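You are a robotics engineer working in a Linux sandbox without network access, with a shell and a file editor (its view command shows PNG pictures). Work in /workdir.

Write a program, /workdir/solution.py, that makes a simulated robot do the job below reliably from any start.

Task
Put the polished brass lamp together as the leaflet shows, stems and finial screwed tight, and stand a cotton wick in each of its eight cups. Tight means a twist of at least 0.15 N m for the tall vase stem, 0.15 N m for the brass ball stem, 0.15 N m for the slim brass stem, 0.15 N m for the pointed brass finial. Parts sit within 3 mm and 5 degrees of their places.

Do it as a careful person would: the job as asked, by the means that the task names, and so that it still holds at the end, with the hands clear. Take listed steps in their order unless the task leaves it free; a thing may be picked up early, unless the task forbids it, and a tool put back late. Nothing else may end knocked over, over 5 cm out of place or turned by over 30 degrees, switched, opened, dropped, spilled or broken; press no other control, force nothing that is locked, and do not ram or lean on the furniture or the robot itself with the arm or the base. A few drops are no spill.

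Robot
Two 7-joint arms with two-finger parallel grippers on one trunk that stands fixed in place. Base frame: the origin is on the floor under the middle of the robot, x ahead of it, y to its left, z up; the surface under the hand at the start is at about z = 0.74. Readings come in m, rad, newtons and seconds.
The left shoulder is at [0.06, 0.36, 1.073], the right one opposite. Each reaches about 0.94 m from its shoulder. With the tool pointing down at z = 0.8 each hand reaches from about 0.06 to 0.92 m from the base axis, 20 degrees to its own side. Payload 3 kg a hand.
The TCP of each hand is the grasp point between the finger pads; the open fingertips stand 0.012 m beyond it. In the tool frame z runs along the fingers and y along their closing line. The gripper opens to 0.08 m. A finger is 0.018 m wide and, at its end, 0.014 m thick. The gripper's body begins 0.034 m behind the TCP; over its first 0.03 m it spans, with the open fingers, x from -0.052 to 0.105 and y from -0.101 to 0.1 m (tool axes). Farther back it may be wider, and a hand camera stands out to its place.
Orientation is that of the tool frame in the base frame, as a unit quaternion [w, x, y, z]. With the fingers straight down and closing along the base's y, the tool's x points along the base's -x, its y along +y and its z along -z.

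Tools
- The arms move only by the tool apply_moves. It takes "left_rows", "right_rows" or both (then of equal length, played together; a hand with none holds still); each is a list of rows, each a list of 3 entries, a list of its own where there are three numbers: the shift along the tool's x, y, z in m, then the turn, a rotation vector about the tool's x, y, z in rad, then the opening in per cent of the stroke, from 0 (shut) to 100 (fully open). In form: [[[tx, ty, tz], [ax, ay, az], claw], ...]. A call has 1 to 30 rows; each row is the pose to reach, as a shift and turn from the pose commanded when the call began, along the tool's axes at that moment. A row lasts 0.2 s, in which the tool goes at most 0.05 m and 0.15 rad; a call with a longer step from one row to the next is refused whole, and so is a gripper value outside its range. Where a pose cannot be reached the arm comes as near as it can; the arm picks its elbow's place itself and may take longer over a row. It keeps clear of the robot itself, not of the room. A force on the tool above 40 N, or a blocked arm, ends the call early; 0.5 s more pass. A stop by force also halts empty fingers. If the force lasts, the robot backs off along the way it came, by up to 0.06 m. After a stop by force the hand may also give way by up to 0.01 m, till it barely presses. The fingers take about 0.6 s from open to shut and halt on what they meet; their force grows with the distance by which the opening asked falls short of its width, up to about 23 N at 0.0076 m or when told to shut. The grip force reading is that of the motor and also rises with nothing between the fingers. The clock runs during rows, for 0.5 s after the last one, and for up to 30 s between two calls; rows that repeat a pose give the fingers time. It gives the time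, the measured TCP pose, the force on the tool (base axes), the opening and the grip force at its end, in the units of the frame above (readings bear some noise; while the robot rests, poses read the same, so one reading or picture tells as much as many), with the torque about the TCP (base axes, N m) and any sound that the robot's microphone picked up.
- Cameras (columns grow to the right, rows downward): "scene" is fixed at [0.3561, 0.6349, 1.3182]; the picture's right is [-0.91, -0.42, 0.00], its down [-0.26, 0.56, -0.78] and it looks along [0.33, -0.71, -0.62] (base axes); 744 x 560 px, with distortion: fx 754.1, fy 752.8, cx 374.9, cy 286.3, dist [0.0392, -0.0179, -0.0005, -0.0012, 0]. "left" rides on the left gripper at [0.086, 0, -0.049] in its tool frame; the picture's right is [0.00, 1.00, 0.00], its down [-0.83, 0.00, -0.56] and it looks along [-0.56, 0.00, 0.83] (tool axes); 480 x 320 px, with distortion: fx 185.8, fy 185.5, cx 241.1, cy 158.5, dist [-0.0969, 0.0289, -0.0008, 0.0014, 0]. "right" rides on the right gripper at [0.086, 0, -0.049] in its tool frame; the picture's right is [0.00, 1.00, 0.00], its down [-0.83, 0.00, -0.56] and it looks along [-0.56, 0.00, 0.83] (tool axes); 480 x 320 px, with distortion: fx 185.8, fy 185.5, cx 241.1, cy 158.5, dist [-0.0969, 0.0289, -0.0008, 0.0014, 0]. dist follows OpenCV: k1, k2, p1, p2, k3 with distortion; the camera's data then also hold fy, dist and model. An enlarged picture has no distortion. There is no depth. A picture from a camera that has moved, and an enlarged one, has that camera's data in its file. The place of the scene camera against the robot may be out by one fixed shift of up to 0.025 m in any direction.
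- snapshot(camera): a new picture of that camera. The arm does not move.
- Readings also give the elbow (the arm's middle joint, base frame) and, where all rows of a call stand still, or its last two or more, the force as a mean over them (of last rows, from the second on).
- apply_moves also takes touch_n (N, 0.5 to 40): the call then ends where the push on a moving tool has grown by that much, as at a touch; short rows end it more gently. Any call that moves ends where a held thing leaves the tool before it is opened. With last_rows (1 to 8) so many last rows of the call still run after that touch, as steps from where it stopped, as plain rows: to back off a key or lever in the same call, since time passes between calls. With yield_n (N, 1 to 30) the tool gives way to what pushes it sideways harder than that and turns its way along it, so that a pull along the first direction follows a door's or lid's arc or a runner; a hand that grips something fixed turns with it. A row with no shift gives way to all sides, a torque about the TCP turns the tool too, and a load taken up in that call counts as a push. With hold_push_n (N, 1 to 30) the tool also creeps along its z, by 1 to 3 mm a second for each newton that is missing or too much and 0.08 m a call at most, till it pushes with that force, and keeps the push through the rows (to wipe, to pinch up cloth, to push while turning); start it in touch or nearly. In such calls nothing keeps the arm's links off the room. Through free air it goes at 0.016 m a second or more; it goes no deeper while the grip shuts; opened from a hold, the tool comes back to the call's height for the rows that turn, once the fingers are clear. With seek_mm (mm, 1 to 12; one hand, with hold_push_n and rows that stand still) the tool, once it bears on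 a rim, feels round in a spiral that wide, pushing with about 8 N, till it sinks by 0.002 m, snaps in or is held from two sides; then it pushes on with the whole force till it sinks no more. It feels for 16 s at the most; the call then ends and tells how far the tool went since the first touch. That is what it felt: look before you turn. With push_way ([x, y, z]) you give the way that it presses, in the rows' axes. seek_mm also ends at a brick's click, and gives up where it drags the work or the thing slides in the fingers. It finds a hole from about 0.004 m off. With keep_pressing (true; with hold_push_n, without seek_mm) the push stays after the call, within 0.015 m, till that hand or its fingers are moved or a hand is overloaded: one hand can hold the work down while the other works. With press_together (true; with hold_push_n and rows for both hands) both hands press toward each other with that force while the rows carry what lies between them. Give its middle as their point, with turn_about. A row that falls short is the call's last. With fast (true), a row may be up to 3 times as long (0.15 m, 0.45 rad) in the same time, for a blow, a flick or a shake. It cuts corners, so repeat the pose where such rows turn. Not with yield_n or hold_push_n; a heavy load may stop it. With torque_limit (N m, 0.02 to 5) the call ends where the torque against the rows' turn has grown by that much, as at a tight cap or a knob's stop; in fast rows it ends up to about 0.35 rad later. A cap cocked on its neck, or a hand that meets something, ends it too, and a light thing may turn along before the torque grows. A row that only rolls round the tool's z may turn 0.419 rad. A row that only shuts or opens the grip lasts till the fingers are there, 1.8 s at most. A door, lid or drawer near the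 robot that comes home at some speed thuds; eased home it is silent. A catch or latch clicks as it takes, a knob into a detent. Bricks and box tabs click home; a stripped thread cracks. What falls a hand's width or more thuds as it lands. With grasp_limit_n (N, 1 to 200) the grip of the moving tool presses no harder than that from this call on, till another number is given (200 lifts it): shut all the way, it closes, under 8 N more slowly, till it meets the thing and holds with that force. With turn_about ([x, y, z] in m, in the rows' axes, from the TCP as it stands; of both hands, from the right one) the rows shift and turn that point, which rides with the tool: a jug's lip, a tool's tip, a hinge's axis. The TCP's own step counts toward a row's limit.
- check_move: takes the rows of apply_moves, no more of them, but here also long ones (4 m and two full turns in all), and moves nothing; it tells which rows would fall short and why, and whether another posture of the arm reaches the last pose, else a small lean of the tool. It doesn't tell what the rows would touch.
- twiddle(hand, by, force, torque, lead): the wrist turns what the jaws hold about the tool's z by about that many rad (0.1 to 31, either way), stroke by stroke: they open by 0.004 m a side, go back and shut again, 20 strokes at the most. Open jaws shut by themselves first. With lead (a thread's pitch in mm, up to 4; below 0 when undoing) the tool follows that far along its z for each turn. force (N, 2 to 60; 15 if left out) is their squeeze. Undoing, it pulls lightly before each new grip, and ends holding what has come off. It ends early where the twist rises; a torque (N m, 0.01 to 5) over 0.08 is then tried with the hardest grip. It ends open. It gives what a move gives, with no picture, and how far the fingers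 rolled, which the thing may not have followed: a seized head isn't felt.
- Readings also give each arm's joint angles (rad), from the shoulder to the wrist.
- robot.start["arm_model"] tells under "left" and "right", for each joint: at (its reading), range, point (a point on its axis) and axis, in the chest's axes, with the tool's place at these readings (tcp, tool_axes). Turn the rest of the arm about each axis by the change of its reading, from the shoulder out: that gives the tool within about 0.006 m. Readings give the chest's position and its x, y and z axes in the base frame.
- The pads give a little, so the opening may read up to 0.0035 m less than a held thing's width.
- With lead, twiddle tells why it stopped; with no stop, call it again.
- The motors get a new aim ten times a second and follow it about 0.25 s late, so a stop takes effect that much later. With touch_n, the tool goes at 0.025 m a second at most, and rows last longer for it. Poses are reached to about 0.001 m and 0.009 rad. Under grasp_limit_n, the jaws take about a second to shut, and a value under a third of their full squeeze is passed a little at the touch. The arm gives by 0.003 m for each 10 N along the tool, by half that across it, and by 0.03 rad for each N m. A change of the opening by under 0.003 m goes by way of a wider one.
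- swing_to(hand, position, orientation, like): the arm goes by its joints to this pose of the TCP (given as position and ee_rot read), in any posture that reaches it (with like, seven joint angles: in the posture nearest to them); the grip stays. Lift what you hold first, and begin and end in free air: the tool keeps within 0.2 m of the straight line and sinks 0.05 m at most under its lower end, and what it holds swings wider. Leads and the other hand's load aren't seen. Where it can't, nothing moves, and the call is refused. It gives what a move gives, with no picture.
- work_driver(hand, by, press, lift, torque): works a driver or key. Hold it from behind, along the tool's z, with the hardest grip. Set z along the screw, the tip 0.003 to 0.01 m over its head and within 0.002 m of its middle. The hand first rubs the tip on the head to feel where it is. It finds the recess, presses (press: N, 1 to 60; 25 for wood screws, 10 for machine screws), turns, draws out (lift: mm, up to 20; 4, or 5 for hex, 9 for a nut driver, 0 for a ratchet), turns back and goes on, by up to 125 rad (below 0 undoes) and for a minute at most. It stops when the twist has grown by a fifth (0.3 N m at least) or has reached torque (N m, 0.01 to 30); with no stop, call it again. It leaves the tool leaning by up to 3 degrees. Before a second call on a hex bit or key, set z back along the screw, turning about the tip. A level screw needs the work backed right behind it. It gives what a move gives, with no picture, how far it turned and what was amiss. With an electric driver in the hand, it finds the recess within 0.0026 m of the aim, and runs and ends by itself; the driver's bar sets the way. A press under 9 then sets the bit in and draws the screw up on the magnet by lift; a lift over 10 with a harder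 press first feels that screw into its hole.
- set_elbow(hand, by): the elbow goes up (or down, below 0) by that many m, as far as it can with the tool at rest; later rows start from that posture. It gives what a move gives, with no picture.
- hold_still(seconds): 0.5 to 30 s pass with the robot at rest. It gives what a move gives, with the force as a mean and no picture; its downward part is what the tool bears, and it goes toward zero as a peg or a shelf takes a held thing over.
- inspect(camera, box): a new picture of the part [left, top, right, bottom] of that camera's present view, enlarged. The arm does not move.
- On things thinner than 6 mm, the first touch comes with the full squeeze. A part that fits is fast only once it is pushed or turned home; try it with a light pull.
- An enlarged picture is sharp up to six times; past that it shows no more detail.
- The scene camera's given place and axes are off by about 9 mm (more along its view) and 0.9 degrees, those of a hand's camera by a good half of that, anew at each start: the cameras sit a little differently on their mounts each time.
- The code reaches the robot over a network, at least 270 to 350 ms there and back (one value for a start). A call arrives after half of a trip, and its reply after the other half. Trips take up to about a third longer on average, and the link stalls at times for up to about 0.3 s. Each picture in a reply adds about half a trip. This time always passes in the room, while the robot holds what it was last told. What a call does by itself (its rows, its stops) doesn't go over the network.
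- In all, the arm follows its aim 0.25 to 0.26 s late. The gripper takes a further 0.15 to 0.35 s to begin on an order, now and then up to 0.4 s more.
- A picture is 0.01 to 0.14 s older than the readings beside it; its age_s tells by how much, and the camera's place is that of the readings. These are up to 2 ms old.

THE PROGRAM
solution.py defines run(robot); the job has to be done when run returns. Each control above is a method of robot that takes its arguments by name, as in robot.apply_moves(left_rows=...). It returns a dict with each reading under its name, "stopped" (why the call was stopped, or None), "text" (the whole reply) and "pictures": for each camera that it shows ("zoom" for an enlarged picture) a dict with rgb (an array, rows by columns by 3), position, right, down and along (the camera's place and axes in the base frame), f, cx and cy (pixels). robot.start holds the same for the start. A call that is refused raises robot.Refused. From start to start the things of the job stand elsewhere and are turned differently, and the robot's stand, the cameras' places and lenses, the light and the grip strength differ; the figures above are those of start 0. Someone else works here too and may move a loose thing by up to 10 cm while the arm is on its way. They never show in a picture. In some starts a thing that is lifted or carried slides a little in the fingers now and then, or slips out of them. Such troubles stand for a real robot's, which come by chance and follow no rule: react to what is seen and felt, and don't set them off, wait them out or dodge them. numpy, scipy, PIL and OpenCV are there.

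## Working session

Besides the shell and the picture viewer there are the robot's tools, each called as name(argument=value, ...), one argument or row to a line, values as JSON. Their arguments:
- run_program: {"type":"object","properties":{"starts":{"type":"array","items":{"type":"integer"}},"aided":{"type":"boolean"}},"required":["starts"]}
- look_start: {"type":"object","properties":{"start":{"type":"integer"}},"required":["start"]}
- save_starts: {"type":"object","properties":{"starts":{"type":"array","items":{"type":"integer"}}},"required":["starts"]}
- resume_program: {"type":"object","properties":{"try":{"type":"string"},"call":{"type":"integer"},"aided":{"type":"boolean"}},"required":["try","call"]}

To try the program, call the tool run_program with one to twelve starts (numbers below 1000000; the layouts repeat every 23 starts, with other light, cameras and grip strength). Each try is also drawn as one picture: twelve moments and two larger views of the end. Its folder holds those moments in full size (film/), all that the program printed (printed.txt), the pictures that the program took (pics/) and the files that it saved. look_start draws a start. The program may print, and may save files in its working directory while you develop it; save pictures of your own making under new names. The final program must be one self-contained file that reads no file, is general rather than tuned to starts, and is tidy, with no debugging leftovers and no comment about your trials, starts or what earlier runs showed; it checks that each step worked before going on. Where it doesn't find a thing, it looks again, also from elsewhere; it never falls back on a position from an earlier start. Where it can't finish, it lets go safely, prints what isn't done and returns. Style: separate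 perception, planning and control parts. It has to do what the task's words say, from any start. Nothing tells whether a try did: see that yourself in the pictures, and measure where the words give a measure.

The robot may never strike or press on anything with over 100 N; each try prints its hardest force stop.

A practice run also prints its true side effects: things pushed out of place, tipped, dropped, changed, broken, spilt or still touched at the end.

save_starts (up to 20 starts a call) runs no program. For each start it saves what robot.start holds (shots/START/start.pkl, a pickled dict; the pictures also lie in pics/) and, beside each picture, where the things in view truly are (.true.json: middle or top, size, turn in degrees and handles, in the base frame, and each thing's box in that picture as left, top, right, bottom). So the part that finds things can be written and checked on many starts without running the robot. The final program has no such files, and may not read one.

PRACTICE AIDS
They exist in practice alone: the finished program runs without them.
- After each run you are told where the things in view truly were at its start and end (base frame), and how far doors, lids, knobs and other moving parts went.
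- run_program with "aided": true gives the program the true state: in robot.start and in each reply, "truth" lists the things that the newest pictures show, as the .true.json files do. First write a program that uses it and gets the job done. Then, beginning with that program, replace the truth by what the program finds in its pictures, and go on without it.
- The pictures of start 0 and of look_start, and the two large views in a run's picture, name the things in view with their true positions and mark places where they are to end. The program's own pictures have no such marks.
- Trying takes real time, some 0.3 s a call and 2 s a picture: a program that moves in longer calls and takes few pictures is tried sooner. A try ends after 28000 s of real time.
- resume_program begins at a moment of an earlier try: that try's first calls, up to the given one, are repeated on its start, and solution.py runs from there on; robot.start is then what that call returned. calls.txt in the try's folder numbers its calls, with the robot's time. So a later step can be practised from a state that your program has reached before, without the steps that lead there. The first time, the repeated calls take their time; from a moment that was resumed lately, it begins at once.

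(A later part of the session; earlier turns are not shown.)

View /workdir/runs/011_start8/film.png

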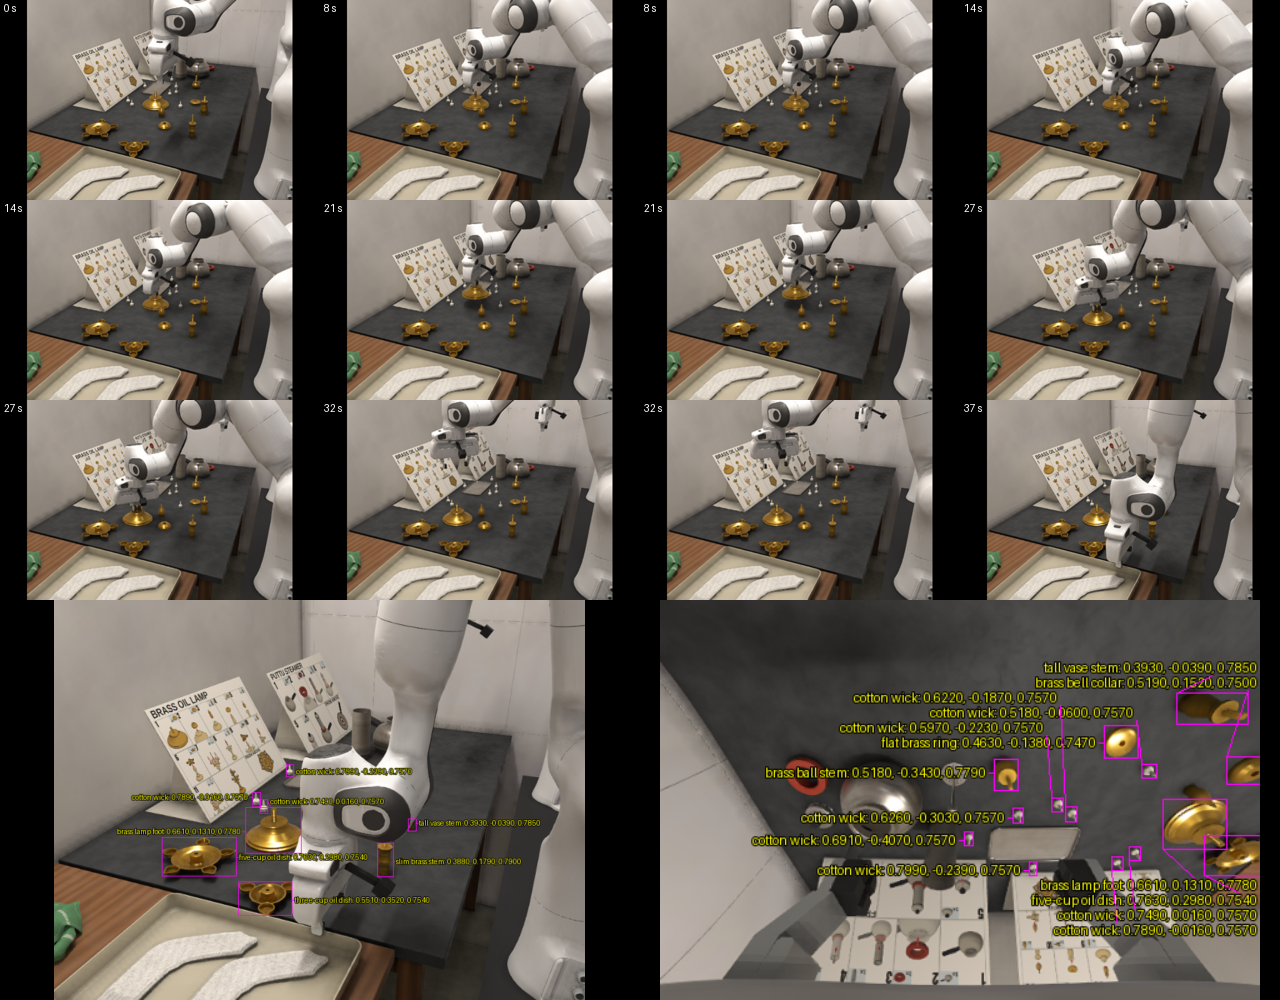

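```bash
cd /workdir; wc -l src/* dev/*.py; cat dev/build.sh
```

```text
   72 src/a_head.py
  157 src/b_parts.py
  217 src/c_view.py
  126 src/d_find.py
   50 src/e_calib.py
  128 src/f_stereo.py
   45 src/h_arm.py
  135 src/m_hand.py
   87 dev/base0.py
   36 dev/e1.py
   42 dev/e2.py
   30 dev/e3.py
   28 dev/e4.py
   24 dev/geo.py
   39 dev/hook.py
   24 dev/hull.py
   30 dev/hull2.py
   61 dev/lib.py
   96 dev/refine.py
   11 dev/sheet.py
    7 dev/t1.py
   13 dev/t2.py
   13 dev/t3.py
    3 dev/t4.py
   11 dev/t5.py
   19 dev/t6.py
   10 dev/t7.py
   15 dev/t8.py
   40 dev/x1.py
   24 dev/x2.py
 1593 total
#!/bin/bash
# build.sh [extra dev files]: dev build with the recorder; build.sh final: the clean file
cd /workdir
if [ "$1" = final ]; then cat src/*.py > solution.py; else cat src/*.py "$@" dev/hook.py > solution.py; fi
python -m py_compile solution.py && wc -l solution.py
```

```bash
cd /workdir; cat src/a_head.py src/b_parts.py src/c_view.py
```

```text
"""Put the brass oil lamp together and stand a cotton wick in each of its cups.

The file has five parts: the lamp's parts, perception, planning, control and
the job itself. Lengths are in metres, except in outlines, which are in mm.
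"""

import itertools
from dataclasses import dataclass, field, replace

import cv2
import numpy as np
from scipy import ndimage
from scipy.optimize import linear_sum_assignment
from scipy.spatial import cKDTree
from scipy.spatial.transform import Rotation

MM = 0.001
UP = np.array([0.0, 0.0, 1.0])
TABLE_Z = 0.74
SIDES = ("left", "right")


class Trouble(Exception):
    """A step could not be done."""


def unit(vector):
    return vector / np.maximum(np.linalg.norm(vector, axis=-1, keepdims=True), 1e-12)


def turn(rotation_vector):
    return Rotation.from_rotvec(rotation_vector).as_matrix()


def wrap(angle, period=2 * np.pi):
    return (angle + period / 2) % period - period / 2


@dataclass(frozen=True)
class Pose:
    """A place and the matrix whose columns are the axes there."""

    at: np.ndarray
    axes: np.ndarray = field(default_factory=lambda: np.eye(3))

    def __matmul__(self, other):
        return Pose(self.outward(other.at), self.axes @ other.axes)

    def outward(self, points):
        return points @ self.axes.T + self.at

    def inward(self, points):
        return (points - self.at) @ self.axes

    def inverse(self):
        return Pose(-self.at @ self.axes, self.axes.T)

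    def shifted(self, shift):
        return Pose(self.at + shift, self.axes)

    @property
    def tilt(self):
        return np.arccos(np.clip(self.axes[2, 2], -1, 1))

    @property
    def yaw(self):
        return np.arctan2(self.axes[1, 0] - self.axes[0, 1], self.axes[0, 0] + self.axes[1, 1])


def upright(x, y, z, yaw=0.0):
    return Pose(np.array([x, y, z], float), turn(UP * yaw))


# --------------------------------------------------------------------------
# The lamp's parts
# --------------------------------------------------------------------------

class Solid:
    """A body of revolution. Its outline (radius, height) runs from the bottom out, up and back in."""

    CELL = 0.25 * MM

    def __init__(self, outline, at=(0.0, 0.0, 0.0), blind=None):
        self.outline = np.array(outline, float) * MM
        self.at = np.array(at, float)
        self.blind = blind
        steps = np.diff(self.outline, axis=0)
        self.lengths = np.linalg.norm(steps, axis=1)
        self.normals = np.c_[steps[:, 1], -steps[:, 0]] / self.lengths[:, None]
        before, after = self.normals[:-1], self.normals[1:]
        self.bends = np.arctan2(before[:, 0] * after[:, 1] - before[:, 1] * after[:, 0], (before * after).sum(1))
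        self.radius, self.height = self.outline.max(0)
        filled = np.zeros((int(self.height / self.CELL) + 6, int(self.radius / self.CELL) + 6), np.uint8)
        corners = np.round((self.outline / self.CELL + (0, 2)) * 16).astype(np.int32)
        cv2.fillPoly(filled, [corners], 1, shift=4)
        self.core = cv2.erode(filled, np.ones((3, 3), np.uint8)) > 0

    def holds(self, points):
        """Tell which points lie inside the body."""
        local = points - self.at
        column = (np.hypot(local[..., 0], local[..., 1]) / self.CELL + 0.5).astype(int)
        row = (local[..., 2] / self.CELL + 2.5).astype(int)
        return self.core[np.clip(row, 0, len(self.core) - 1), np.minimum(column, self.core.shape[1] - 1)]

    def hides(self, points, eye):
        """Tell which points the body hides from the eye."""
        reach = np.hypot(self.radius, self.height / 2)
        ways = unit(eye - points)
        offsets = self.at + UP * self.height / 2 - points
        middle = (offsets * ways).sum(1)
        half = np.sqrt(np.maximum(reach ** 2 - (offsets ** 2).sum(1) + middle ** 2, 0))
        first, last = np.maximum(middle - half, MM), middle + half
        near = last > first
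        hidden = np.zeros(len(points), bool)
        if near.any():
            along = np.linspace(first[near], last[near], int(np.clip(reach / MM * 1.5, 24, 80)), axis=1)
            hidden[near] = self.holds(points[near, None] + along[..., None] * ways[near, None]).any(1)
        return hidden

    def edges(self, eye, spacing):
        """Points on the creases and the limb as the eye sees them: places, tangents, outward ways, is-limb."""
        local = eye - self.at
        distance, bearing = max(np.hypot(local[0], local[1]), 1e-6), np.arctan2(local[1], local[0])
        radial, axial = self.normals.T
        level = axial * (local[2] - self.outline[:-1, 1]) - radial * self.outline[:-1, 0]
        rows = []
        for i, (radius, height) in enumerate(self.outline[1:-1]):
            if radius < 0.5 * MM:
                continue
            count = max(12, int(2 * np.pi * radius / spacing))
            angles = (np.arange(count) + 0.5) * 2 * np.pi / count
            front = radial[i:i + 2, None] * distance * np.cos(angles) + level[i:i + 2, None] > 0
            limb = (front[0] != front[1]) & (self.bends[i] > 0)
            keep = limb | (front.all(0) & (abs(self.bends[i]) > 0.6))
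            outward = unit(self.normals[i] + self.normals[i + 1])
            rows += [(a, radius, height, 0, 0, 1, *outward, edge) for a, edge in zip(angles[keep], limb[keep])]
        for i in np.flatnonzero(abs(level) < radial * distance):
            angle = np.arccos(-level[i] / (radial[i] * distance))
            count = int(self.lengths[i] / spacing + 0.7)
            step = self.outline[i + 1] - self.outline[i]
            for share, side in itertools.product((np.arange(count) + 0.5) / max(count, 1), (-1, 1)):
                rows.append((side * angle, *(self.outline[i] + share * step), *unit(step), 0, *self.normals[i], 1))
        rows = np.array(rows, float).reshape(-1, 9)
        if self.blind is not None:
            rows = rows[abs(wrap(rows[:, 0] + bearing - self.blind[0])) > self.blind[1]]
        cos, sin = np.cos(rows[:, 0] + bearing), np.sin(rows[:, 0] + bearing)
        places = np.c_[rows[:, 1] * cos, rows[:, 1] * sin, rows[:, 2]] + self.at
        tangents = np.c_[rows[:, 3] * cos - rows[:, 5] * sin, rows[:, 3] * sin + rows[:, 5] * cos, rows[:, 4]]
        return places, tangents, np.c_[rows[:, 6] * cos, rows[:, 6] * sin, rows[:, 7]], rows[:, 8] > 0

    def rings(self, count):
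        """The outline's corners swept round the axis, as circles of so many points."""
        angles = np.arange(count) * 2 * np.pi / count
        radii, heights = self.outline[:, :1], self.outline[:, 1:]
        return np.stack([radii * np.cos(angles), radii * np.sin(angles), heights + 0 * angles], -1) + self.at


@dataclass(frozen=True, eq=False)
class Part:
    """A kind of part. The seat is the height at which the next part rests on it."""

    name: str
    solids: tuple
    seat: float = 0.0
    grip_height: float = 0.0
    grip_width: float = 0.0
    lead: float = 0.0
    cups: tuple = ()

    @property
    def height(self):
        return max(solid.at[2] + solid.height for solid in self.solids)

    @property
    def radius(self):
        spout = SPOUT if self.cups else 0.0
        return max(np.hypot(*solid.at[:2]) + solid.radius for solid in self.solids) + spout


def stud(diameter, base, top):
    radius = 0.485 * diameter
    return [(radius, base), (radius, top - 0.13 * diameter), (0.39 * diameter, top), (0, top)]


def dish(name, bowl, count, ring, bore):
    """An oil dish: a hub in a bowl, with cups round its rim. The cups' spouts are left out."""
    hub = [(15.9, 8), (12.9, 11.4), (12.7, 28), (bore / 2, 28), (bore / 2, 0)]
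    angles = np.arange(count) * 2 * np.pi / count
    places = [np.array([ring * np.cos(angle), ring * np.sin(angle), CUP_BASE]) * MM for angle in angles]
    solids = [Solid([(bore / 2, 0)] + bowl + hub)]
    solids += [Solid(CUP, place, (angle, 1.15)) for place, angle in zip(places, angles)]
    floors = tuple(place + UP * CUP[-1][1] * MM for place in places)
    return Part(name, tuple(solids), 28 * MM, 33.5 * MM, 25.4 * MM, cups=floors)


SPOUT = 7.5 * MM
CUP_BASE = 12.4
CUP = [(0, 0), (9.1, 0), (12.9, 2.3), (15.1, 9.1), (12.6, 9.1), (11.3, 2.8), (0, 2.8)]

FOOT = Part("lamp foot", (Solid(
    [(0, 0), (67.8, 0), (68, 4.4), (62.4, 5.7), (62.4, 10.9), (56.1, 15.1), (47, 22), (38, 28.5), (31, 34.5),
     (28.5, 39), (29.5, 40.5), (31, 42), (30.2, 45)] + stud(12, 45, 76)),), 45 * MM, 61 * MM, 12 * MM)
COLLAR = Part("bell collar", (Solid(
    [(6.3, 0), (27.9, 0), (27.9, 7.2), (24, 13.8), (17.1, 20), (6.3, 20), (6.3, 0)]),), 20 * MM, 14 * MM, 56 * MM)
VASE = Part("tall vase stem", (Solid(
    [(0, 0), (15.7, 0), (15.7, 4), (14.4, 7.1), (14.8, 10), (17.7, 19.1), (18.4, 23.9), (17.6, 29), (16.6, 35),
     (13.9, 46), (12, 54), (12.5, 56.5), (16, 58.5), (16.1, 65)] + stud(10, 65, 90)),),
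    65 * MM, 62 * MM, 32 * MM, 1.75)
RING = Part("flat ring", (Solid(
    [(5.3, 0), (25, 0), (26.9, 1.8), (27.6, 5.2), (28, 9), (27.3, 11.2), (21, 13), (14, 14), (5.3, 14), (5.3, 0)]),),
    14 * MM, 14 * MM, 56 * MM)
BALL = Part("ball stem", (Solid(
    [(0, 0), (14.8, 0), (15, 3), (16.6, 5.9), (20.5, 11.9), (21.3, 15.9), (21.6, 20), (21.5, 24), (20.1, 28),
     (16.4, 34), (14.6, 36.8), (16.1, 40)] + stud(8, 40, 79)),), 40 * MM, 47 * MM, 32 * MM, 1.5)
DISH5 = dish("five-cup dish", [(18, 0), (34, 5), (45, 12), (50, 17.7), (51.4, 20.5), (47.8, 20.5), (43, 14.5),
                               (35, 10.5), (25, 8.5)], 5, 62, 8.1)
SLIM = Part("slim stem", (Solid(
    [(0, 0), (12.7, 0), (12.7, 6), (11.4, 9), (11.2, 25.1), (12.8, 28.2), (13.6, 31), (13.1, 33.9), (11.2, 37),
     (11.4, 54), (12.5, 56.5), (14.8, 58.5), (15.2, 62)] + stud(6, 62, 101)),), 62 * MM, 68 * MM, 30 * MM, 1.25)
DISH3 = dish("three-cup dish", [(15, 0), (23, 5), (29, 12), (33, 17.9), (34.4, 20.5), (30.6, 20.5), (28, 14.5),
                                (24, 10.5), (20, 8.5)], 3, 45, 6.0)
FINIAL = Part("finial", (Solid(
    [(0, 0), (12.8, 0), (12.3, 11), (13.9, 16.1), (15.3, 22), (14.8, 28), (13.3, 34.2), (7.8, 42.1), (4.5, 52),
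     (1.5, 63.9), (0, 63.9)]),), 64 * MM, 31 * MM, 30 * MM, 1.0)
WICK = Part("cotton wick", (Solid(
    [(0, 0), (7.2, 0), (9.4, 4), (9.6, 8), (9.4, 12.7), (7, 16), (4.6, 18), (3.4, 20), (2.8, 28.1), (1.1, 35.2),
     (0, 35.2)]),), 0.0, 21 * MM, 18.5 * MM)
BRASS_PARTS = (FOOT, COLLAR, VASE, RING, BALL, DISH5, SLIM, DISH3, FINIAL)


# --------------------------------------------------------------------------
# Perception
# --------------------------------------------------------------------------

class Camera:
    """What is learnt of a hand camera: how it sits on its mount, and what looks grey to it."""

    def __init__(self):
        self.mount = Pose(np.zeros(3))
        self.grey = np.ones(3, np.float32)
        self.margin = 8 * MM


class View:
    """One picture with its camera's geometry. Blockers tell which points the robot itself hides."""

    def __init__(self, picture, camera, blockers=()):
        self.camera = camera
        self.blockers = blockers
        self.rgb = picture["rgb"]
        self.size = np.array(self.rgb.shape[1::-1])
        axes = np.array([picture["right"], picture["down"], picture["along"]], float).T
        self.stated = Pose(np.array(picture["position"], float), Rotation.from_matrix(axes).as_matrix())
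        self.focal = np.array([picture["f"], picture.get("fy", picture["f"])], float)
        self.centre = np.array([picture["cx"], picture["cy"]], float)
        self.dist = np.array(picture.get("dist", np.zeros(5)), float)

    @property
    def pose(self):
        return self.stated @ self.camera.mount

    def pixels(self, local):
        """Project points given in the camera's own frame."""
        depth = np.maximum(local[..., 2], 1e-4)
        x, y = np.clip(local[..., 0] / depth, -3, 3), np.clip(local[..., 1] / depth, -3, 3)
        if self.dist.any():
            k1, k2, p1, p2, k3 = self.dist
            square = x * x + y * y
            gain = 1 + square * (k1 + square * (k2 + square * k3))
            x, y = (x * gain + 2 * p1 * x * y + p2 * (square + 2 * x * x),
                    y * gain + p1 * (square + 2 * y * y) + 2 * p2 * x * y)
        return np.stack([x, y], -1) * self.focal + self.centre

    def project(self, points):
        return self.pixels(self.pose.inward(points))

    def rays(self, pixels):
        """The ways in which these pixels look, in the base frame."""
        matrix = np.array([[self.focal[0], 0, self.centre[0]], [0, self.focal[1], self.centre[1]], [0, 0, 1]])
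        flat = cv2.undistortPointsIter(np.array(pixels, float).reshape(-1, 1, 2), matrix, self.dist, None, None,
                                       (cv2.TERM_CRITERIA_COUNT, 20, 0))[:, 0]
        return unit(np.c_[flat, np.ones(len(flat))] @ self.pose.axes.T).reshape(*np.shape(pixels)[:-1], 3)

    def scale(self, point):
        """Pixels to the metre at this point."""
        return self.focal[0] / max(self.pose.inward(point)[2], 0.02)

    def shows(self, points, border=2):
        pixels = self.project(points)
        shown = ((pixels >= border) & (pixels < self.size - 1 - border)).all(-1)
        for blocker in self.blockers:
            shown &= ~blocker.hides(points, self.pose.at)
        return shown

    def colours(self, blur=0.0):
        balanced = self.rgb.astype(np.float32) / self.camera.grey
        return cv2.GaussianBlur(balanced, (0, 0), blur) if blur else balanced

    def brass(self):
        """How much each pixel looks like brass, from 0 to 1."""
        red, green, blue = np.moveaxis(self.colours(0.7), -1, 0)
        yellow = (green - blue) / (red + green + blue + 25)
        redness = (red - green) / (np.abs(red - blue) + 10)
        brass = np.clip((yellow - 0.07) / 0.07, 0, 1) * np.clip((0.56 - redness + (yellow - 0.12) * 2) / 0.1, 0, 1)
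        glare = (self.rgb[..., 0] >= 250) & (self.rgb[..., 1] >= 235)
        labels, count = ndimage.label(glare)
        if count:
            grown = ndimage.grey_dilation(labels, size=(5, 5)) * ~glare
            warm = ndimage.sum_labels((red - blue) / (red + 20) - 0.22, grown, np.arange(1, count + 1))
            brass[np.r_[False, warm > 0][labels]] = 1
        return brass

    def features(self):
        """Brightness and yellowness, scaled so that an edge counts alike in both."""
        red, green, blue = np.moveaxis(self.colours(0.8), -1, 0)
        total = red + green + blue
        return np.dstack([0.5 * np.log(total + 90), 2.5 * (green - blue) / (total + 45)])


def sample(image, pixels):
    """Read an image between its pixels."""
    flat = pixels.reshape(-1, 2).astype(np.float32)
    padded = np.resize(flat, (-(-max(len(flat), 1) // 256), 256, 2))
    values = cv2.remap(image, padded, None, cv2.INTER_LINEAR, borderMode=cv2.BORDER_REPLICATE)
    return values.reshape(-1, *image.shape[2:])[:len(flat)].reshape(*pixels.shape[:-1], *image.shape[2:])


@dataclass
class Model:
    """Solids that move as one, and where they are."""

    solids: tuple
    pose: Pose

    def hides(self, points, eye):
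        points, eye = self.pose.inward(points), self.pose.inward(eye)
        return np.any([solid.hides(points, eye) for solid in self.solids], axis=0)

    def edges(self, view, others=()):
        """The edges in view: points in the model's frame, outward normals in the picture, is-limb."""
        eye = view.pose.at
        spacing = max(6 / view.scale(self.pose.at), 0.8 * MM)
        found = [solid.edges(self.pose.inward(eye), spacing) for solid in self.solids]
        points, tangents, outward, limb = (np.concatenate(column) for column in zip(*found))
        places = self.pose.outward(points)
        keep = view.shows(places, 4)
        for model in (self, *others):
            keep[keep] = ~model.hides(places[keep], eye)
        pixels = view.project(places[keep])
        along = unit(view.project(self.pose.outward(points[keep] + 1e-4 * tangents[keep])) - pixels)
        normals = np.c_[along[:, 1], -along[:, 0]]
        away = view.project(self.pose.outward(points[keep] + 1e-4 * outward[keep])) - pixels
        return points[keep], normals * np.where((normals * away).sum(1) < 0, -1, 1)[:, None], limb[keep]

    def silhouette(self, view):
        mask = np.zeros(view.size[::-1], np.uint8)
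        for solid in self.solids:
            rings = np.round(view.project(self.pose.outward(solid.rings(24))) * 8).astype(np.int32)
            for i in range(len(rings) - 1):
                cv2.fillConvexPoly(mask, cv2.convexHull(rings[i:i + 2].reshape(-1, 2)), 1, shift=3)
        return mask


def find_edges(features, pixels, normals, reach):
    """Look along each normal for the clearest edge near by. Gives its offset in pixels and its clearness."""
    count = int(reach) + 2
    offsets = np.arange(-count, count + 1.0)
    across = np.array([-2.0, 0.0, 2.0])[:, None, None, None] * np.c_[normals[:, 1], -normals[:, 0]][:, None]
    strips = sample(features, pixels[:, None] + offsets[:, None] * normals[:, None] + across).mean(0)
    slopes = np.linalg.norm(strips[:, 2:] - strips[:, :-2], axis=-1) / 2
    before, here, after = slopes[:, :-2], slopes[:, 1:-1], slopes[:, 2:]
    merit = np.sqrt(here) * ((here >= before) & (here > after)) / (1 + (offsets[2:-2] / (0.8 * reach)) ** 2)
    rows, best = np.arange(len(pixels)), merit.argmax(1)
    before, here, after = before[rows, best], here[rows, best], after[rows, best]
    fraction = np.clip(0.5 * (after - before) / np.maximum(2 * here - before - after, 1e-6), -0.5, 0.5)
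    return offsets[2:-2][best] + fraction, np.clip((here - 0.006) / 0.018, 0, 1) * (merit[rows, best] > 0)


class Trace:
    """A model's edges matched to those of one picture."""

    def __init__(self, view, features, model, reach, others=()):
        self.view = view
        self.points, self.normals, self.limb = model.edges(view, others)
        self.scale = view.scale(model.pose.at)
        pixels = view.project(model.pose.outward(self.points))
        self.reach = np.clip(reach * self.scale, 2.5, 30)
        offsets, self.clear = find_edges(features, pixels, self.normals, self.reach)
        self.found = pixels + offsets[:, None] * self.normals

    def misses(self, pose):
        """How far each edge in the picture lies outside the model's, in metres at the model."""
        return ((self.found - self.view.project(pose.outward(self.points))) * self.normals).sum(1) / self.scale

    def support(self, pose, tolerance=0.6 * MM):
        """The share of the model's limb that the picture bears out."""
        close = abs(self.misses(pose)) < max(tolerance, 1.0 / self.scale)
        return (self.clear * close)[self.limb].sum() / max(self.limb.sum(), 20)


def solve(misses, weights, widths, priors, rounds=4):
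    """Robust least squares. The unknowns start at zero, and each is held there by its prior deviation."""
    values = np.zeros(len(priors))
    start = misses(values)
    slopes = np.stack([(misses(1e-5 * step) - start) / 1e-5 for step in np.eye(len(priors))], 1)
    for _ in range(rounds):
        errors = start + slopes @ values
        trust = weights / (widths ** 2 + errors ** 2) ** 2 * widths ** 2 / 4
        system = slopes.T @ (slopes * trust[:, None]) + np.diag(np.asarray(priors) ** -2.0)
        values = np.linalg.solve(system, -slopes.T @ (trust * start))
    return values


def nudged(pose, step, pivot=0.0):
    """The pose after a shift and a turn (base axes) about the point at this height of its own axis."""
    centre = pose.outward(UP * pivot)
    rotation = turn(step[3:6])
    return Pose(centre + step[:3] + rotation @ (pose.at - centre), rotation @ pose.axes)


def fit(model, views, freedom, reach=3 * MM, others=(), pivot=0.0):
    """Fit a model to pictures. Freedom lists shifts and turns (6 numbers each) by which it may be out.

    Gives the pose and the share of the model's limb that the pictures bear out.
    """
    freedom = np.array(freedom, float)
    features = [view.features() for view in views]
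    pose, traces = model.pose, []
    for width in np.geomspace(max(reach, 0.8 * MM), 0.8 * MM, 5):
        traces = [Trace(view, image, Model(model.solids, pose), width, others) for view, image in zip(views, features)]
        traces = [trace for trace in traces if len(trace.points) > 8]
        if not traces:
            return model.pose, 0.0
        weights = np.concatenate([trace.clear * np.where(trace.limb, 1, 0.5) for trace in traces])
        widths = np.concatenate([np.full(len(trace.points), 0.4 * trace.reach / trace.scale) for trace in traces])

        def misses(values, pose=pose, traces=traces):
            moved = nudged(pose, values @ freedom, pivot)
            return np.concatenate([trace.misses(moved) for trace in traces])

        pose = nudged(pose, solve(misses, weights, widths, np.ones(len(freedom))) @ freedom, pivot)
    return pose, float(np.mean([trace.support(pose) for trace in traces]))


SLIDING = np.diag([5 * MM, 5 * MM, 0, 0, 0, 0.2])[[0, 1, 5]]
```

```bash
cd /workdir; cat src/d_find.py src/e_calib.py src/f_stereo.py
```

```text
@dataclass
class Fingers:
    """The fingers and the palm of a gripper, as far as they hide things from its camera."""

    tool: Pose
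    opening: float
    margin: float = 2.5 * MM

    def hides(self, points, eye):
        half = self.opening / 2
        boxes = [((-0.035, -0.1, -0.07), (0.024, 0.1, -0.036))]
        for side in (-1, 1):
            boxes.append(((-0.009, side * half, -0.012), (0.009, side * (half + 0.014), 0.012)))
            boxes.append(((-0.011, side * (half + 0.002), -0.04), (0.011, side * (half + 0.026), -0.01)))
        origin = self.tool.inward(eye)
        ways = self.tool.inward(points) - origin
        inverse = 1 / np.where(abs(ways) < 1e-9, 1e-9, ways)
        hidden = np.zeros(points.shape[:-1], bool)
        for corners in boxes:
            low = (np.min(corners, 0) - self.margin - origin) * inverse
            high = (np.max(corners, 0) + self.margin - origin) * inverse
            enter, leave = np.minimum(low, high).max(-1), np.maximum(low, high).min(-1)
            hidden |= (enter < leave) & (enter < 1) & (leave > 0)
        return hidden


@dataclass(eq=False)
class Thing:
    """A loose part, and where it was last seen."""

    part: Part
    pose: Pose

    @property
    def model(self):
        return Model(self.part.solids, self.pose)

    @property
    def middle(self):
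        return self.pose.outward(UP * self.part.height / 2)


AREA = np.array([[0.24, -0.70], [1.12, 0.70]])


def area_grid(cell, height):
    """Points over the whole work area, one to a cell."""
    x, y = np.meshgrid(*(np.arange(low, high, cell) for low, high in AREA.T), indexing="ij")
    return np.dstack([x, y, np.full_like(x, height)])


def vote(views, images, points):
    """Average what the pictures hold at these points. Steep and near views count most."""
    total, weight = np.zeros(points.shape[:-1]), np.full(points.shape[:-1], 1e-6)
    for view, image in zip(views, images):
        rays = view.pose.at - points
        share = view.shows(points) * unit(rays)[..., 2] ** 2
        total += share * sample(image, view.project(points))
        weight += share
    return total / np.maximum(weight, 0.6)


def match_silhouette(model, view, mask, reach):
    """Slide a model's silhouette over a mask. Gives how well it fits (up to 1) and the level shift there."""
    shape = model.silhouette(view)
    left, top, width, height = cv2.boundingRect(shape)
    if width < 3 or height < 3:
        return 0.0, np.zeros(3)
    scale = view.scale(model.pose.at)
    band, slack = int(max(3, 0.007 * scale)), int(max(1, reach * scale))
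    border = band + slack
    shape = np.pad(shape[top:top + height, left:left + width], band)
    near = cv2.dilate(shape, cv2.getStructuringElement(cv2.MORPH_ELLIPSE, (2 * band + 1,) * 2)) - shape
    window = np.pad(mask, border, mode="edge")[top:top + height + 2 * border, left:left + width + 2 * border]
    common, stray = (cv2.matchTemplate(window, t.astype(np.float32), cv2.TM_CCORR) for t in (shape, near))
    overlap = common / (shape.sum() + stray)
    row, column = np.unravel_index(overlap.argmax(), overlap.shape)
    middle = model.pose.outward(np.mean([s.at + UP * s.height * 0.3 for s in model.solids], axis=0))
    ray = view.rays(view.project(middle) + (column - slack, row - slack))
    return float(overlap.max()), view.pose.at + ray * (middle[2] - view.pose.at[2]) / ray[2] - middle


def best_match(part, pose, view, mask, reach):
    """Match a part that stands near this pose, trying a dish in all its turns. Gives the fit and the pose."""
    yaws = np.linspace(0, 2 * np.pi / len(part.cups), 9)[:-1] if part.cups else [0.0]
    results = []
    for yaw in yaws:
        turned = Pose(pose.at, pose.axes @ turn(UP * yaw))
        overlap, shift = match_silhouette(Model(part.solids, turned), view, mask, reach)
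        results.append((overlap, turned.shifted(shift)))
    return max(results, key=lambda result: result[0])


def clearest(views, point, count, border=18):
    """The views that show this point largest."""
    around = point + np.array([[0, 0, 0], [0, 0, 0.05], [0.02, 0, 0], [-0.02, 0, 0], [0, 0.02, 0], [0, -0.02, 0]])
    showing = [view for view in views if view.shows(around, border).all()]
    return sorted(showing, key=lambda view: np.linalg.norm(view.pose.at - point))[:count]


def brass_spots(views, masks, table):
    """Places on the table where all pictures agree that something of brass stands."""
    grid = area_grid(4 * MM, table + 8 * MM)
    agreed = vote(views, masks, grid)
    labels, count = ndimage.label(ndimage.binary_opening(agreed > 0.72, np.ones((3, 3))))
    spots = [grid[labels == label].mean(0) * (1, 1, 0) + UP * table for label in range(1, count + 1)]
    return spots, np.bincount(labels.ravel())[1:] * (4 * MM) ** 2


def find_brass(views, parts, table):
    """Tell where each of these brass parts stands. Gives the things found and how well each one fits."""
    masks = {view: view.brass() for view in views}
    spots, areas = brass_spots(views, list(masks.values()), table)
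    scores = np.zeros((len(parts), len(spots)))
    poses = {}
    for (i, part), (j, spot) in itertools.product(enumerate(parts), enumerate(spots)):
        chosen = clearest(views, spot, 6)
        if chosen and 0.2 < areas[j] / (np.pi * part.solids[0].radius ** 2) < 4:
            matches = [best_match(part, Pose(spot), view, masks[view], 0.015) for view in chosen]
            scores[i, j] = np.mean([overlap for overlap, _ in matches])
            place = np.median([pose.at for _, pose in matches], axis=0)
            poses[i, j] = Pose(place, max(matches, key=lambda match: match[0])[1].axes)
    pairs = [pair for pair in zip(*linear_sum_assignment(-scores)) if scores[pair] > 0.45]
    return [Thing(parts[i], poses[i, j]) for i, j in pairs], scores


def locate(part, pose, view, reach):
    """Find a brass part that stands within reach of this pose. Gives its pose and how well it fits."""
    overlap, pose = best_match(part, pose, view, view.brass(), reach)
    pose, support = fit(Model(part.solids, pose), [view], SLIDING, 3 * MM)
    return pose, min(overlap, support)


def calibrate(sightings, table):
    """Adjust the cameras' mounts, the things' poses and the table's height till all pictures agree.

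    Sightings are pairs of a view and a thing in it. Gives the table's height.
    """
    cameras = list(dict.fromkeys(view.camera for view, _ in sightings))
    things = list(dict.fromkeys(thing for _, thing in sightings))
    features = {view: view.features() for view, _ in sightings}
    priors = np.r_[np.tile([0.006] * 3 + [0.012] * 3, len(cameras)), np.tile([0.02, 0.02, 0.2], len(things)), 0.003]
    traces = []
    for view, thing in sightings:
        pose, quality = locate(thing.part, thing.pose, view, 0.02)
        pose, _ = fit(Model(thing.part.solids, pose), [view], np.diag([5 * MM] * 3 + [0, 0, 0.1]), 2 * MM)
        if quality > 0.25:
            if thing.part.cups:
                slip = wrap(pose.yaw - thing.pose.yaw, 2 * np.pi / len(thing.part.cups))
                pose = upright(*pose.at, thing.pose.yaw + slip)
            traces.append((Trace(view, features[view], Model(thing.part.solids, pose), MM), thing))
    if not traces:
        raise Trouble("no brass part could be made out")

    for width in np.array([10, 4, 1.5, 0.8, 0.5, 0.4, 0.3]) * MM:
        if width < MM:
            traces = [(Trace(trace.view, features[trace.view], thing.model, 2.5 * width), thing)
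                      for trace, thing in traces]
        mounts, poses = [camera.mount for camera in cameras], [thing.pose for thing in things]

        def misses(values, mounts=mounts, poses=poses, traces=traces):
            for camera, mount, step in zip(cameras, mounts, values[:6 * len(cameras)].reshape(-1, 6)):
                camera.mount = mount @ Pose(step[:3], turn(step[3:]))
            for thing, pose, (x, y, yaw) in zip(things, poses, values[6 * len(cameras):-1].reshape(-1, 3)):
                thing.pose = nudged(pose, np.array([x, y, values[-1], 0, 0, yaw * bool(thing.part.cups)]))
            return np.concatenate([trace.misses(thing.pose) for trace, thing in traces])

        weights = np.concatenate([trace.clear * np.where(trace.limb, 1, 0.5) * 40 / max(len(trace.points), 40)
                                  for trace, _ in traces])
        widths = np.concatenate([np.full(len(trace.points), max(width, 0.8 / trace.scale)) for trace, _ in traces])
        values = solve(misses, weights, widths, priors)
        misses(values)
        table += values[-1]
    return table


class Plain:
    """A whole picture made grey and free of distortion, for matching with others."""

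    WINDOW = (5, 5)

    def __init__(self, view):
        self.pose = view.pose
        self.size = tuple(int(n) for n in view.size)
        focal = 0.92 * view.focal[0]
        self.matrix = np.array([[focal, 0, self.size[0] / 2], [0, focal, self.size[1] / 2], [0, 0, 1]])
        columns, rows = np.meshgrid(np.arange(self.size[0]), np.arange(self.size[1]))
        local = np.dstack([columns, rows, np.ones_like(rows)]) @ np.linalg.inv(self.matrix).T
        self.rays = (local @ self.pose.axes.T).astype(np.float32)
        self.grey = sample(np.log(view.colours(0.6).mean(2) + 30), view.pixels(local))
        self.usable = view.shows(self.pose.outward(local)).astype(np.uint8)
        self.usable = cv2.erode(self.usable, np.ones(self.WINDOW, np.uint8), borderValue=0)
        self.grey -= cv2.GaussianBlur(self.grey, (0, 0), 4)
        self.mean = cv2.blur(self.grey, self.WINDOW)
        self.spread = np.sqrt(np.maximum(cv2.blur(self.grey ** 2, self.WINDOW) - self.mean ** 2, 0))

    def likeness(self, other, height, chosen):
        """How alike the two pictures are at the chosen pixels, if these lie at this height. Also where that is known."""
        shift = np.outer(self.pose.at - other.pose.at, UP) / (height - self.pose.at[2])
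        warp = other.matrix @ other.pose.axes.T @ (np.eye(3) + shift) @ self.pose.axes @ np.linalg.inv(self.matrix)
        grey = cv2.warpPerspective(other.grey, warp, self.size, flags=cv2.INTER_LINEAR | cv2.WARP_INVERSE_MAP)
        known = cv2.warpPerspective(other.usable, warp, self.size, flags=cv2.INTER_NEAREST | cv2.WARP_INVERSE_MAP)
        mean, square, product = (cv2.blur(image, self.WINDOW).ravel()[chosen]
                                 for image in (grey, grey * grey, grey * self.grey))
        spread = np.sqrt(np.maximum(square - mean ** 2, 0) + 1e-4)
        likeness = (product - mean * self.mean.ravel()[chosen]) / (spread * self.spread.ravel()[chosen])
        return np.maximum(likeness, 0), known.ravel()[chosen]

    def points(self, others, table):
        """Sweep a level plane upward and place each edge of the picture where the others match it best."""
        rays = self.rays.reshape(-1, 3)
        edges = cv2.Canny(np.clip(128 + 200 * self.grey, 0, 255).astype(np.uint8), 25, 50, L2gradient=True)
        chosen = np.flatnonzero(((edges > 0) & (self.spread > 0.025) & (self.usable > 0)).ravel() & (rays[:, 2] < -0.2))
        depth = self.pose.at[2] - table
        heights = self.pose.at[2] - np.geomspace(depth + 0.015, 0.11, 70)
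        scores = np.zeros((len(heights), len(chosen)), np.float32)
        for row, height in zip(scores, heights):
            likeness, known = np.array([self.likeness(other, height, chosen) for other in others]).swapaxes(0, 1)
            row[:] = ((likeness * known).sum(0) + 0.3) / (known.sum(0) + 0.8) * (known.sum(0) >= 2)
        best = scores[1:-1].argmax(0) + 1
        below, peak, above = (scores[best + step, np.arange(len(chosen))] for step in (-1, 0, 1))
        fraction = np.clip(0.5 * (above - below) / np.maximum(2 * peak - below - above, 1e-6), -0.5, 0.5)
        found = np.interp(best + fraction, np.arange(len(heights)), heights)
        apart = abs(heights[:, None] - heights[best]) > 0.015
        sure = peak > np.maximum(0.6, (scores * apart).max(0) + 0.06)
        rays = rays[chosen[sure]]
        return self.pose.at + rays * ((found[sure] - self.pose.at[2]) / rays[:, 2])[:, None]


def stereo_points(views, table):
    """Points on the edges of all that stands on the table, kept where several pictures agree on them."""
    plains = [Plain(view) for view in views]
    clouds = []
    for plain in plains:
        def unlikeness(other, plain=plain):
            apart = np.linalg.norm(other.pose.at - plain.pose.at)
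            return apart + 0.15 * np.linalg.norm(other.pose.axes[:, 2] - plain.pose.axes[:, 2]) + (apart < 0.03)

        cloud = plain.points(sorted(plains, key=unlikeness)[:5], table)
        clouds.append(cloud[((cloud[:, :2] > AREA[0]) & (cloud[:, :2] < AREA[1])).all(1)])
    points = np.concatenate(clouds)
    agreed = sum(np.isfinite(cKDTree(cloud).query(points, k=[2], distance_upper_bound=5 * MM)[0][:, 0])
                 for cloud in clouds)
    return points[agreed >= 3]


def find_boards(points, table):
    """Leaflets that lean on their stands. Each is a pose on its lower edge (z out of its face), and its width."""
    boards = []
    chance = np.random.default_rng(0)
    points = points[points[:, 2] > table + 0.025]
    while len(points) > 300:
        trios = points[cKDTree(points).query(points[chance.integers(len(points), size=600)], k=300)[1]]
        trios = trios[np.arange(600)[:, None], chance.integers(100, 300, size=(600, 3))]
        normals = unit(np.cross(trios[:, 1] - trios[:, 0], trios[:, 2] - trios[:, 0]))
        normals *= np.sign(normals[:, 2:])
        counts = [(abs((points - trio[0]) @ normal) < 3 * MM).sum() * (0.25 < normal[2] < 0.75)
                  for trio, normal in zip(trios, normals)]
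        middle, normal = trios[np.argmax(counts), 0], normals[np.argmax(counts)]
        for width in (4 * MM, 3 * MM, 3 * MM, 2.5 * MM):
            across = unit(np.cross(UP, normal))
            near = points[abs((points - middle) @ normal) < width]
            places = np.sort(near @ across)
            run = max(np.split(places, np.flatnonzero(np.diff(places) > 0.06) + 1), key=len)
            near = near[(near @ across >= run[0]) & (near @ across <= run[-1])]
            if len(near) < 300:
                return boards
            middle = near.mean(0)
            normal = np.linalg.svd(near - middle, full_matrices=False)[2][2]
            normal *= np.sign(normal[2])
        low, high = np.quantile((near - middle) @ across, [0.002, 0.998])
        slope = np.cross(normal, across)
        if high - low < 0.12 or not 0.25 < normal[2] < 0.75 or np.ptp(near @ slope) < 0.08:
            return boards
        foot = middle + across * (low + high) / 2 + slope * (table - middle[2]) / slope[2]
        boards.append((Pose(foot, np.c_[across, slope, normal]), high - low + 4 * MM))
        points = points[~on_board(points, *boards[-1])]
    return boards


def on_board(points, pose, width):
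    local = pose.inward(points)
    return (abs(local[:, 0]) < width / 2 + 8 * MM) & (local[:, 2] < 0.012)


def wick_spots(views, table):
    """Places where a small white thing seems to stand, the likeliest first."""
    cell = 2 * MM
    grid = area_grid(cell, table + 0.011)
    responses, weights = [], []
    for view in views:
        light = sample(np.log(view.colours().min(2) + 20), view.project(grid))
        inner, outer = cv2.GaussianBlur(light, (0, 0), 1.8), cv2.GaussianBlur(light, (0, 0), 1.0)
        around = [ndimage.shift(outer, 0.016 / cell * np.array([np.cos(a), np.sin(a)]), order=0, mode="nearest")
                  for a in np.arange(10) * np.pi / 5]
        contrast = np.maximum(inner - np.sort(around, axis=0)[-3], 0)
        responses.append(contrast / (contrast + 0.3) * (1 - sample(view.brass(), view.project(grid))))
        weights.append(view.shows(grid) * unit(view.pose.at - grid)[..., 2] ** 2)
    score = (np.array(responses) * weights).sum(0) / np.maximum(np.sum(weights, axis=0), 0.6)
    peaks = np.argwhere((score == ndimage.maximum_filter(score, 11)) & (score > 0.08))
    peaks = peaks[np.argsort(-score[tuple(peaks.T)])]
    return [grid[i, j] * (1, 1, 0) + UP * table for i, j in peaks], score[tuple(peaks.T)]
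```

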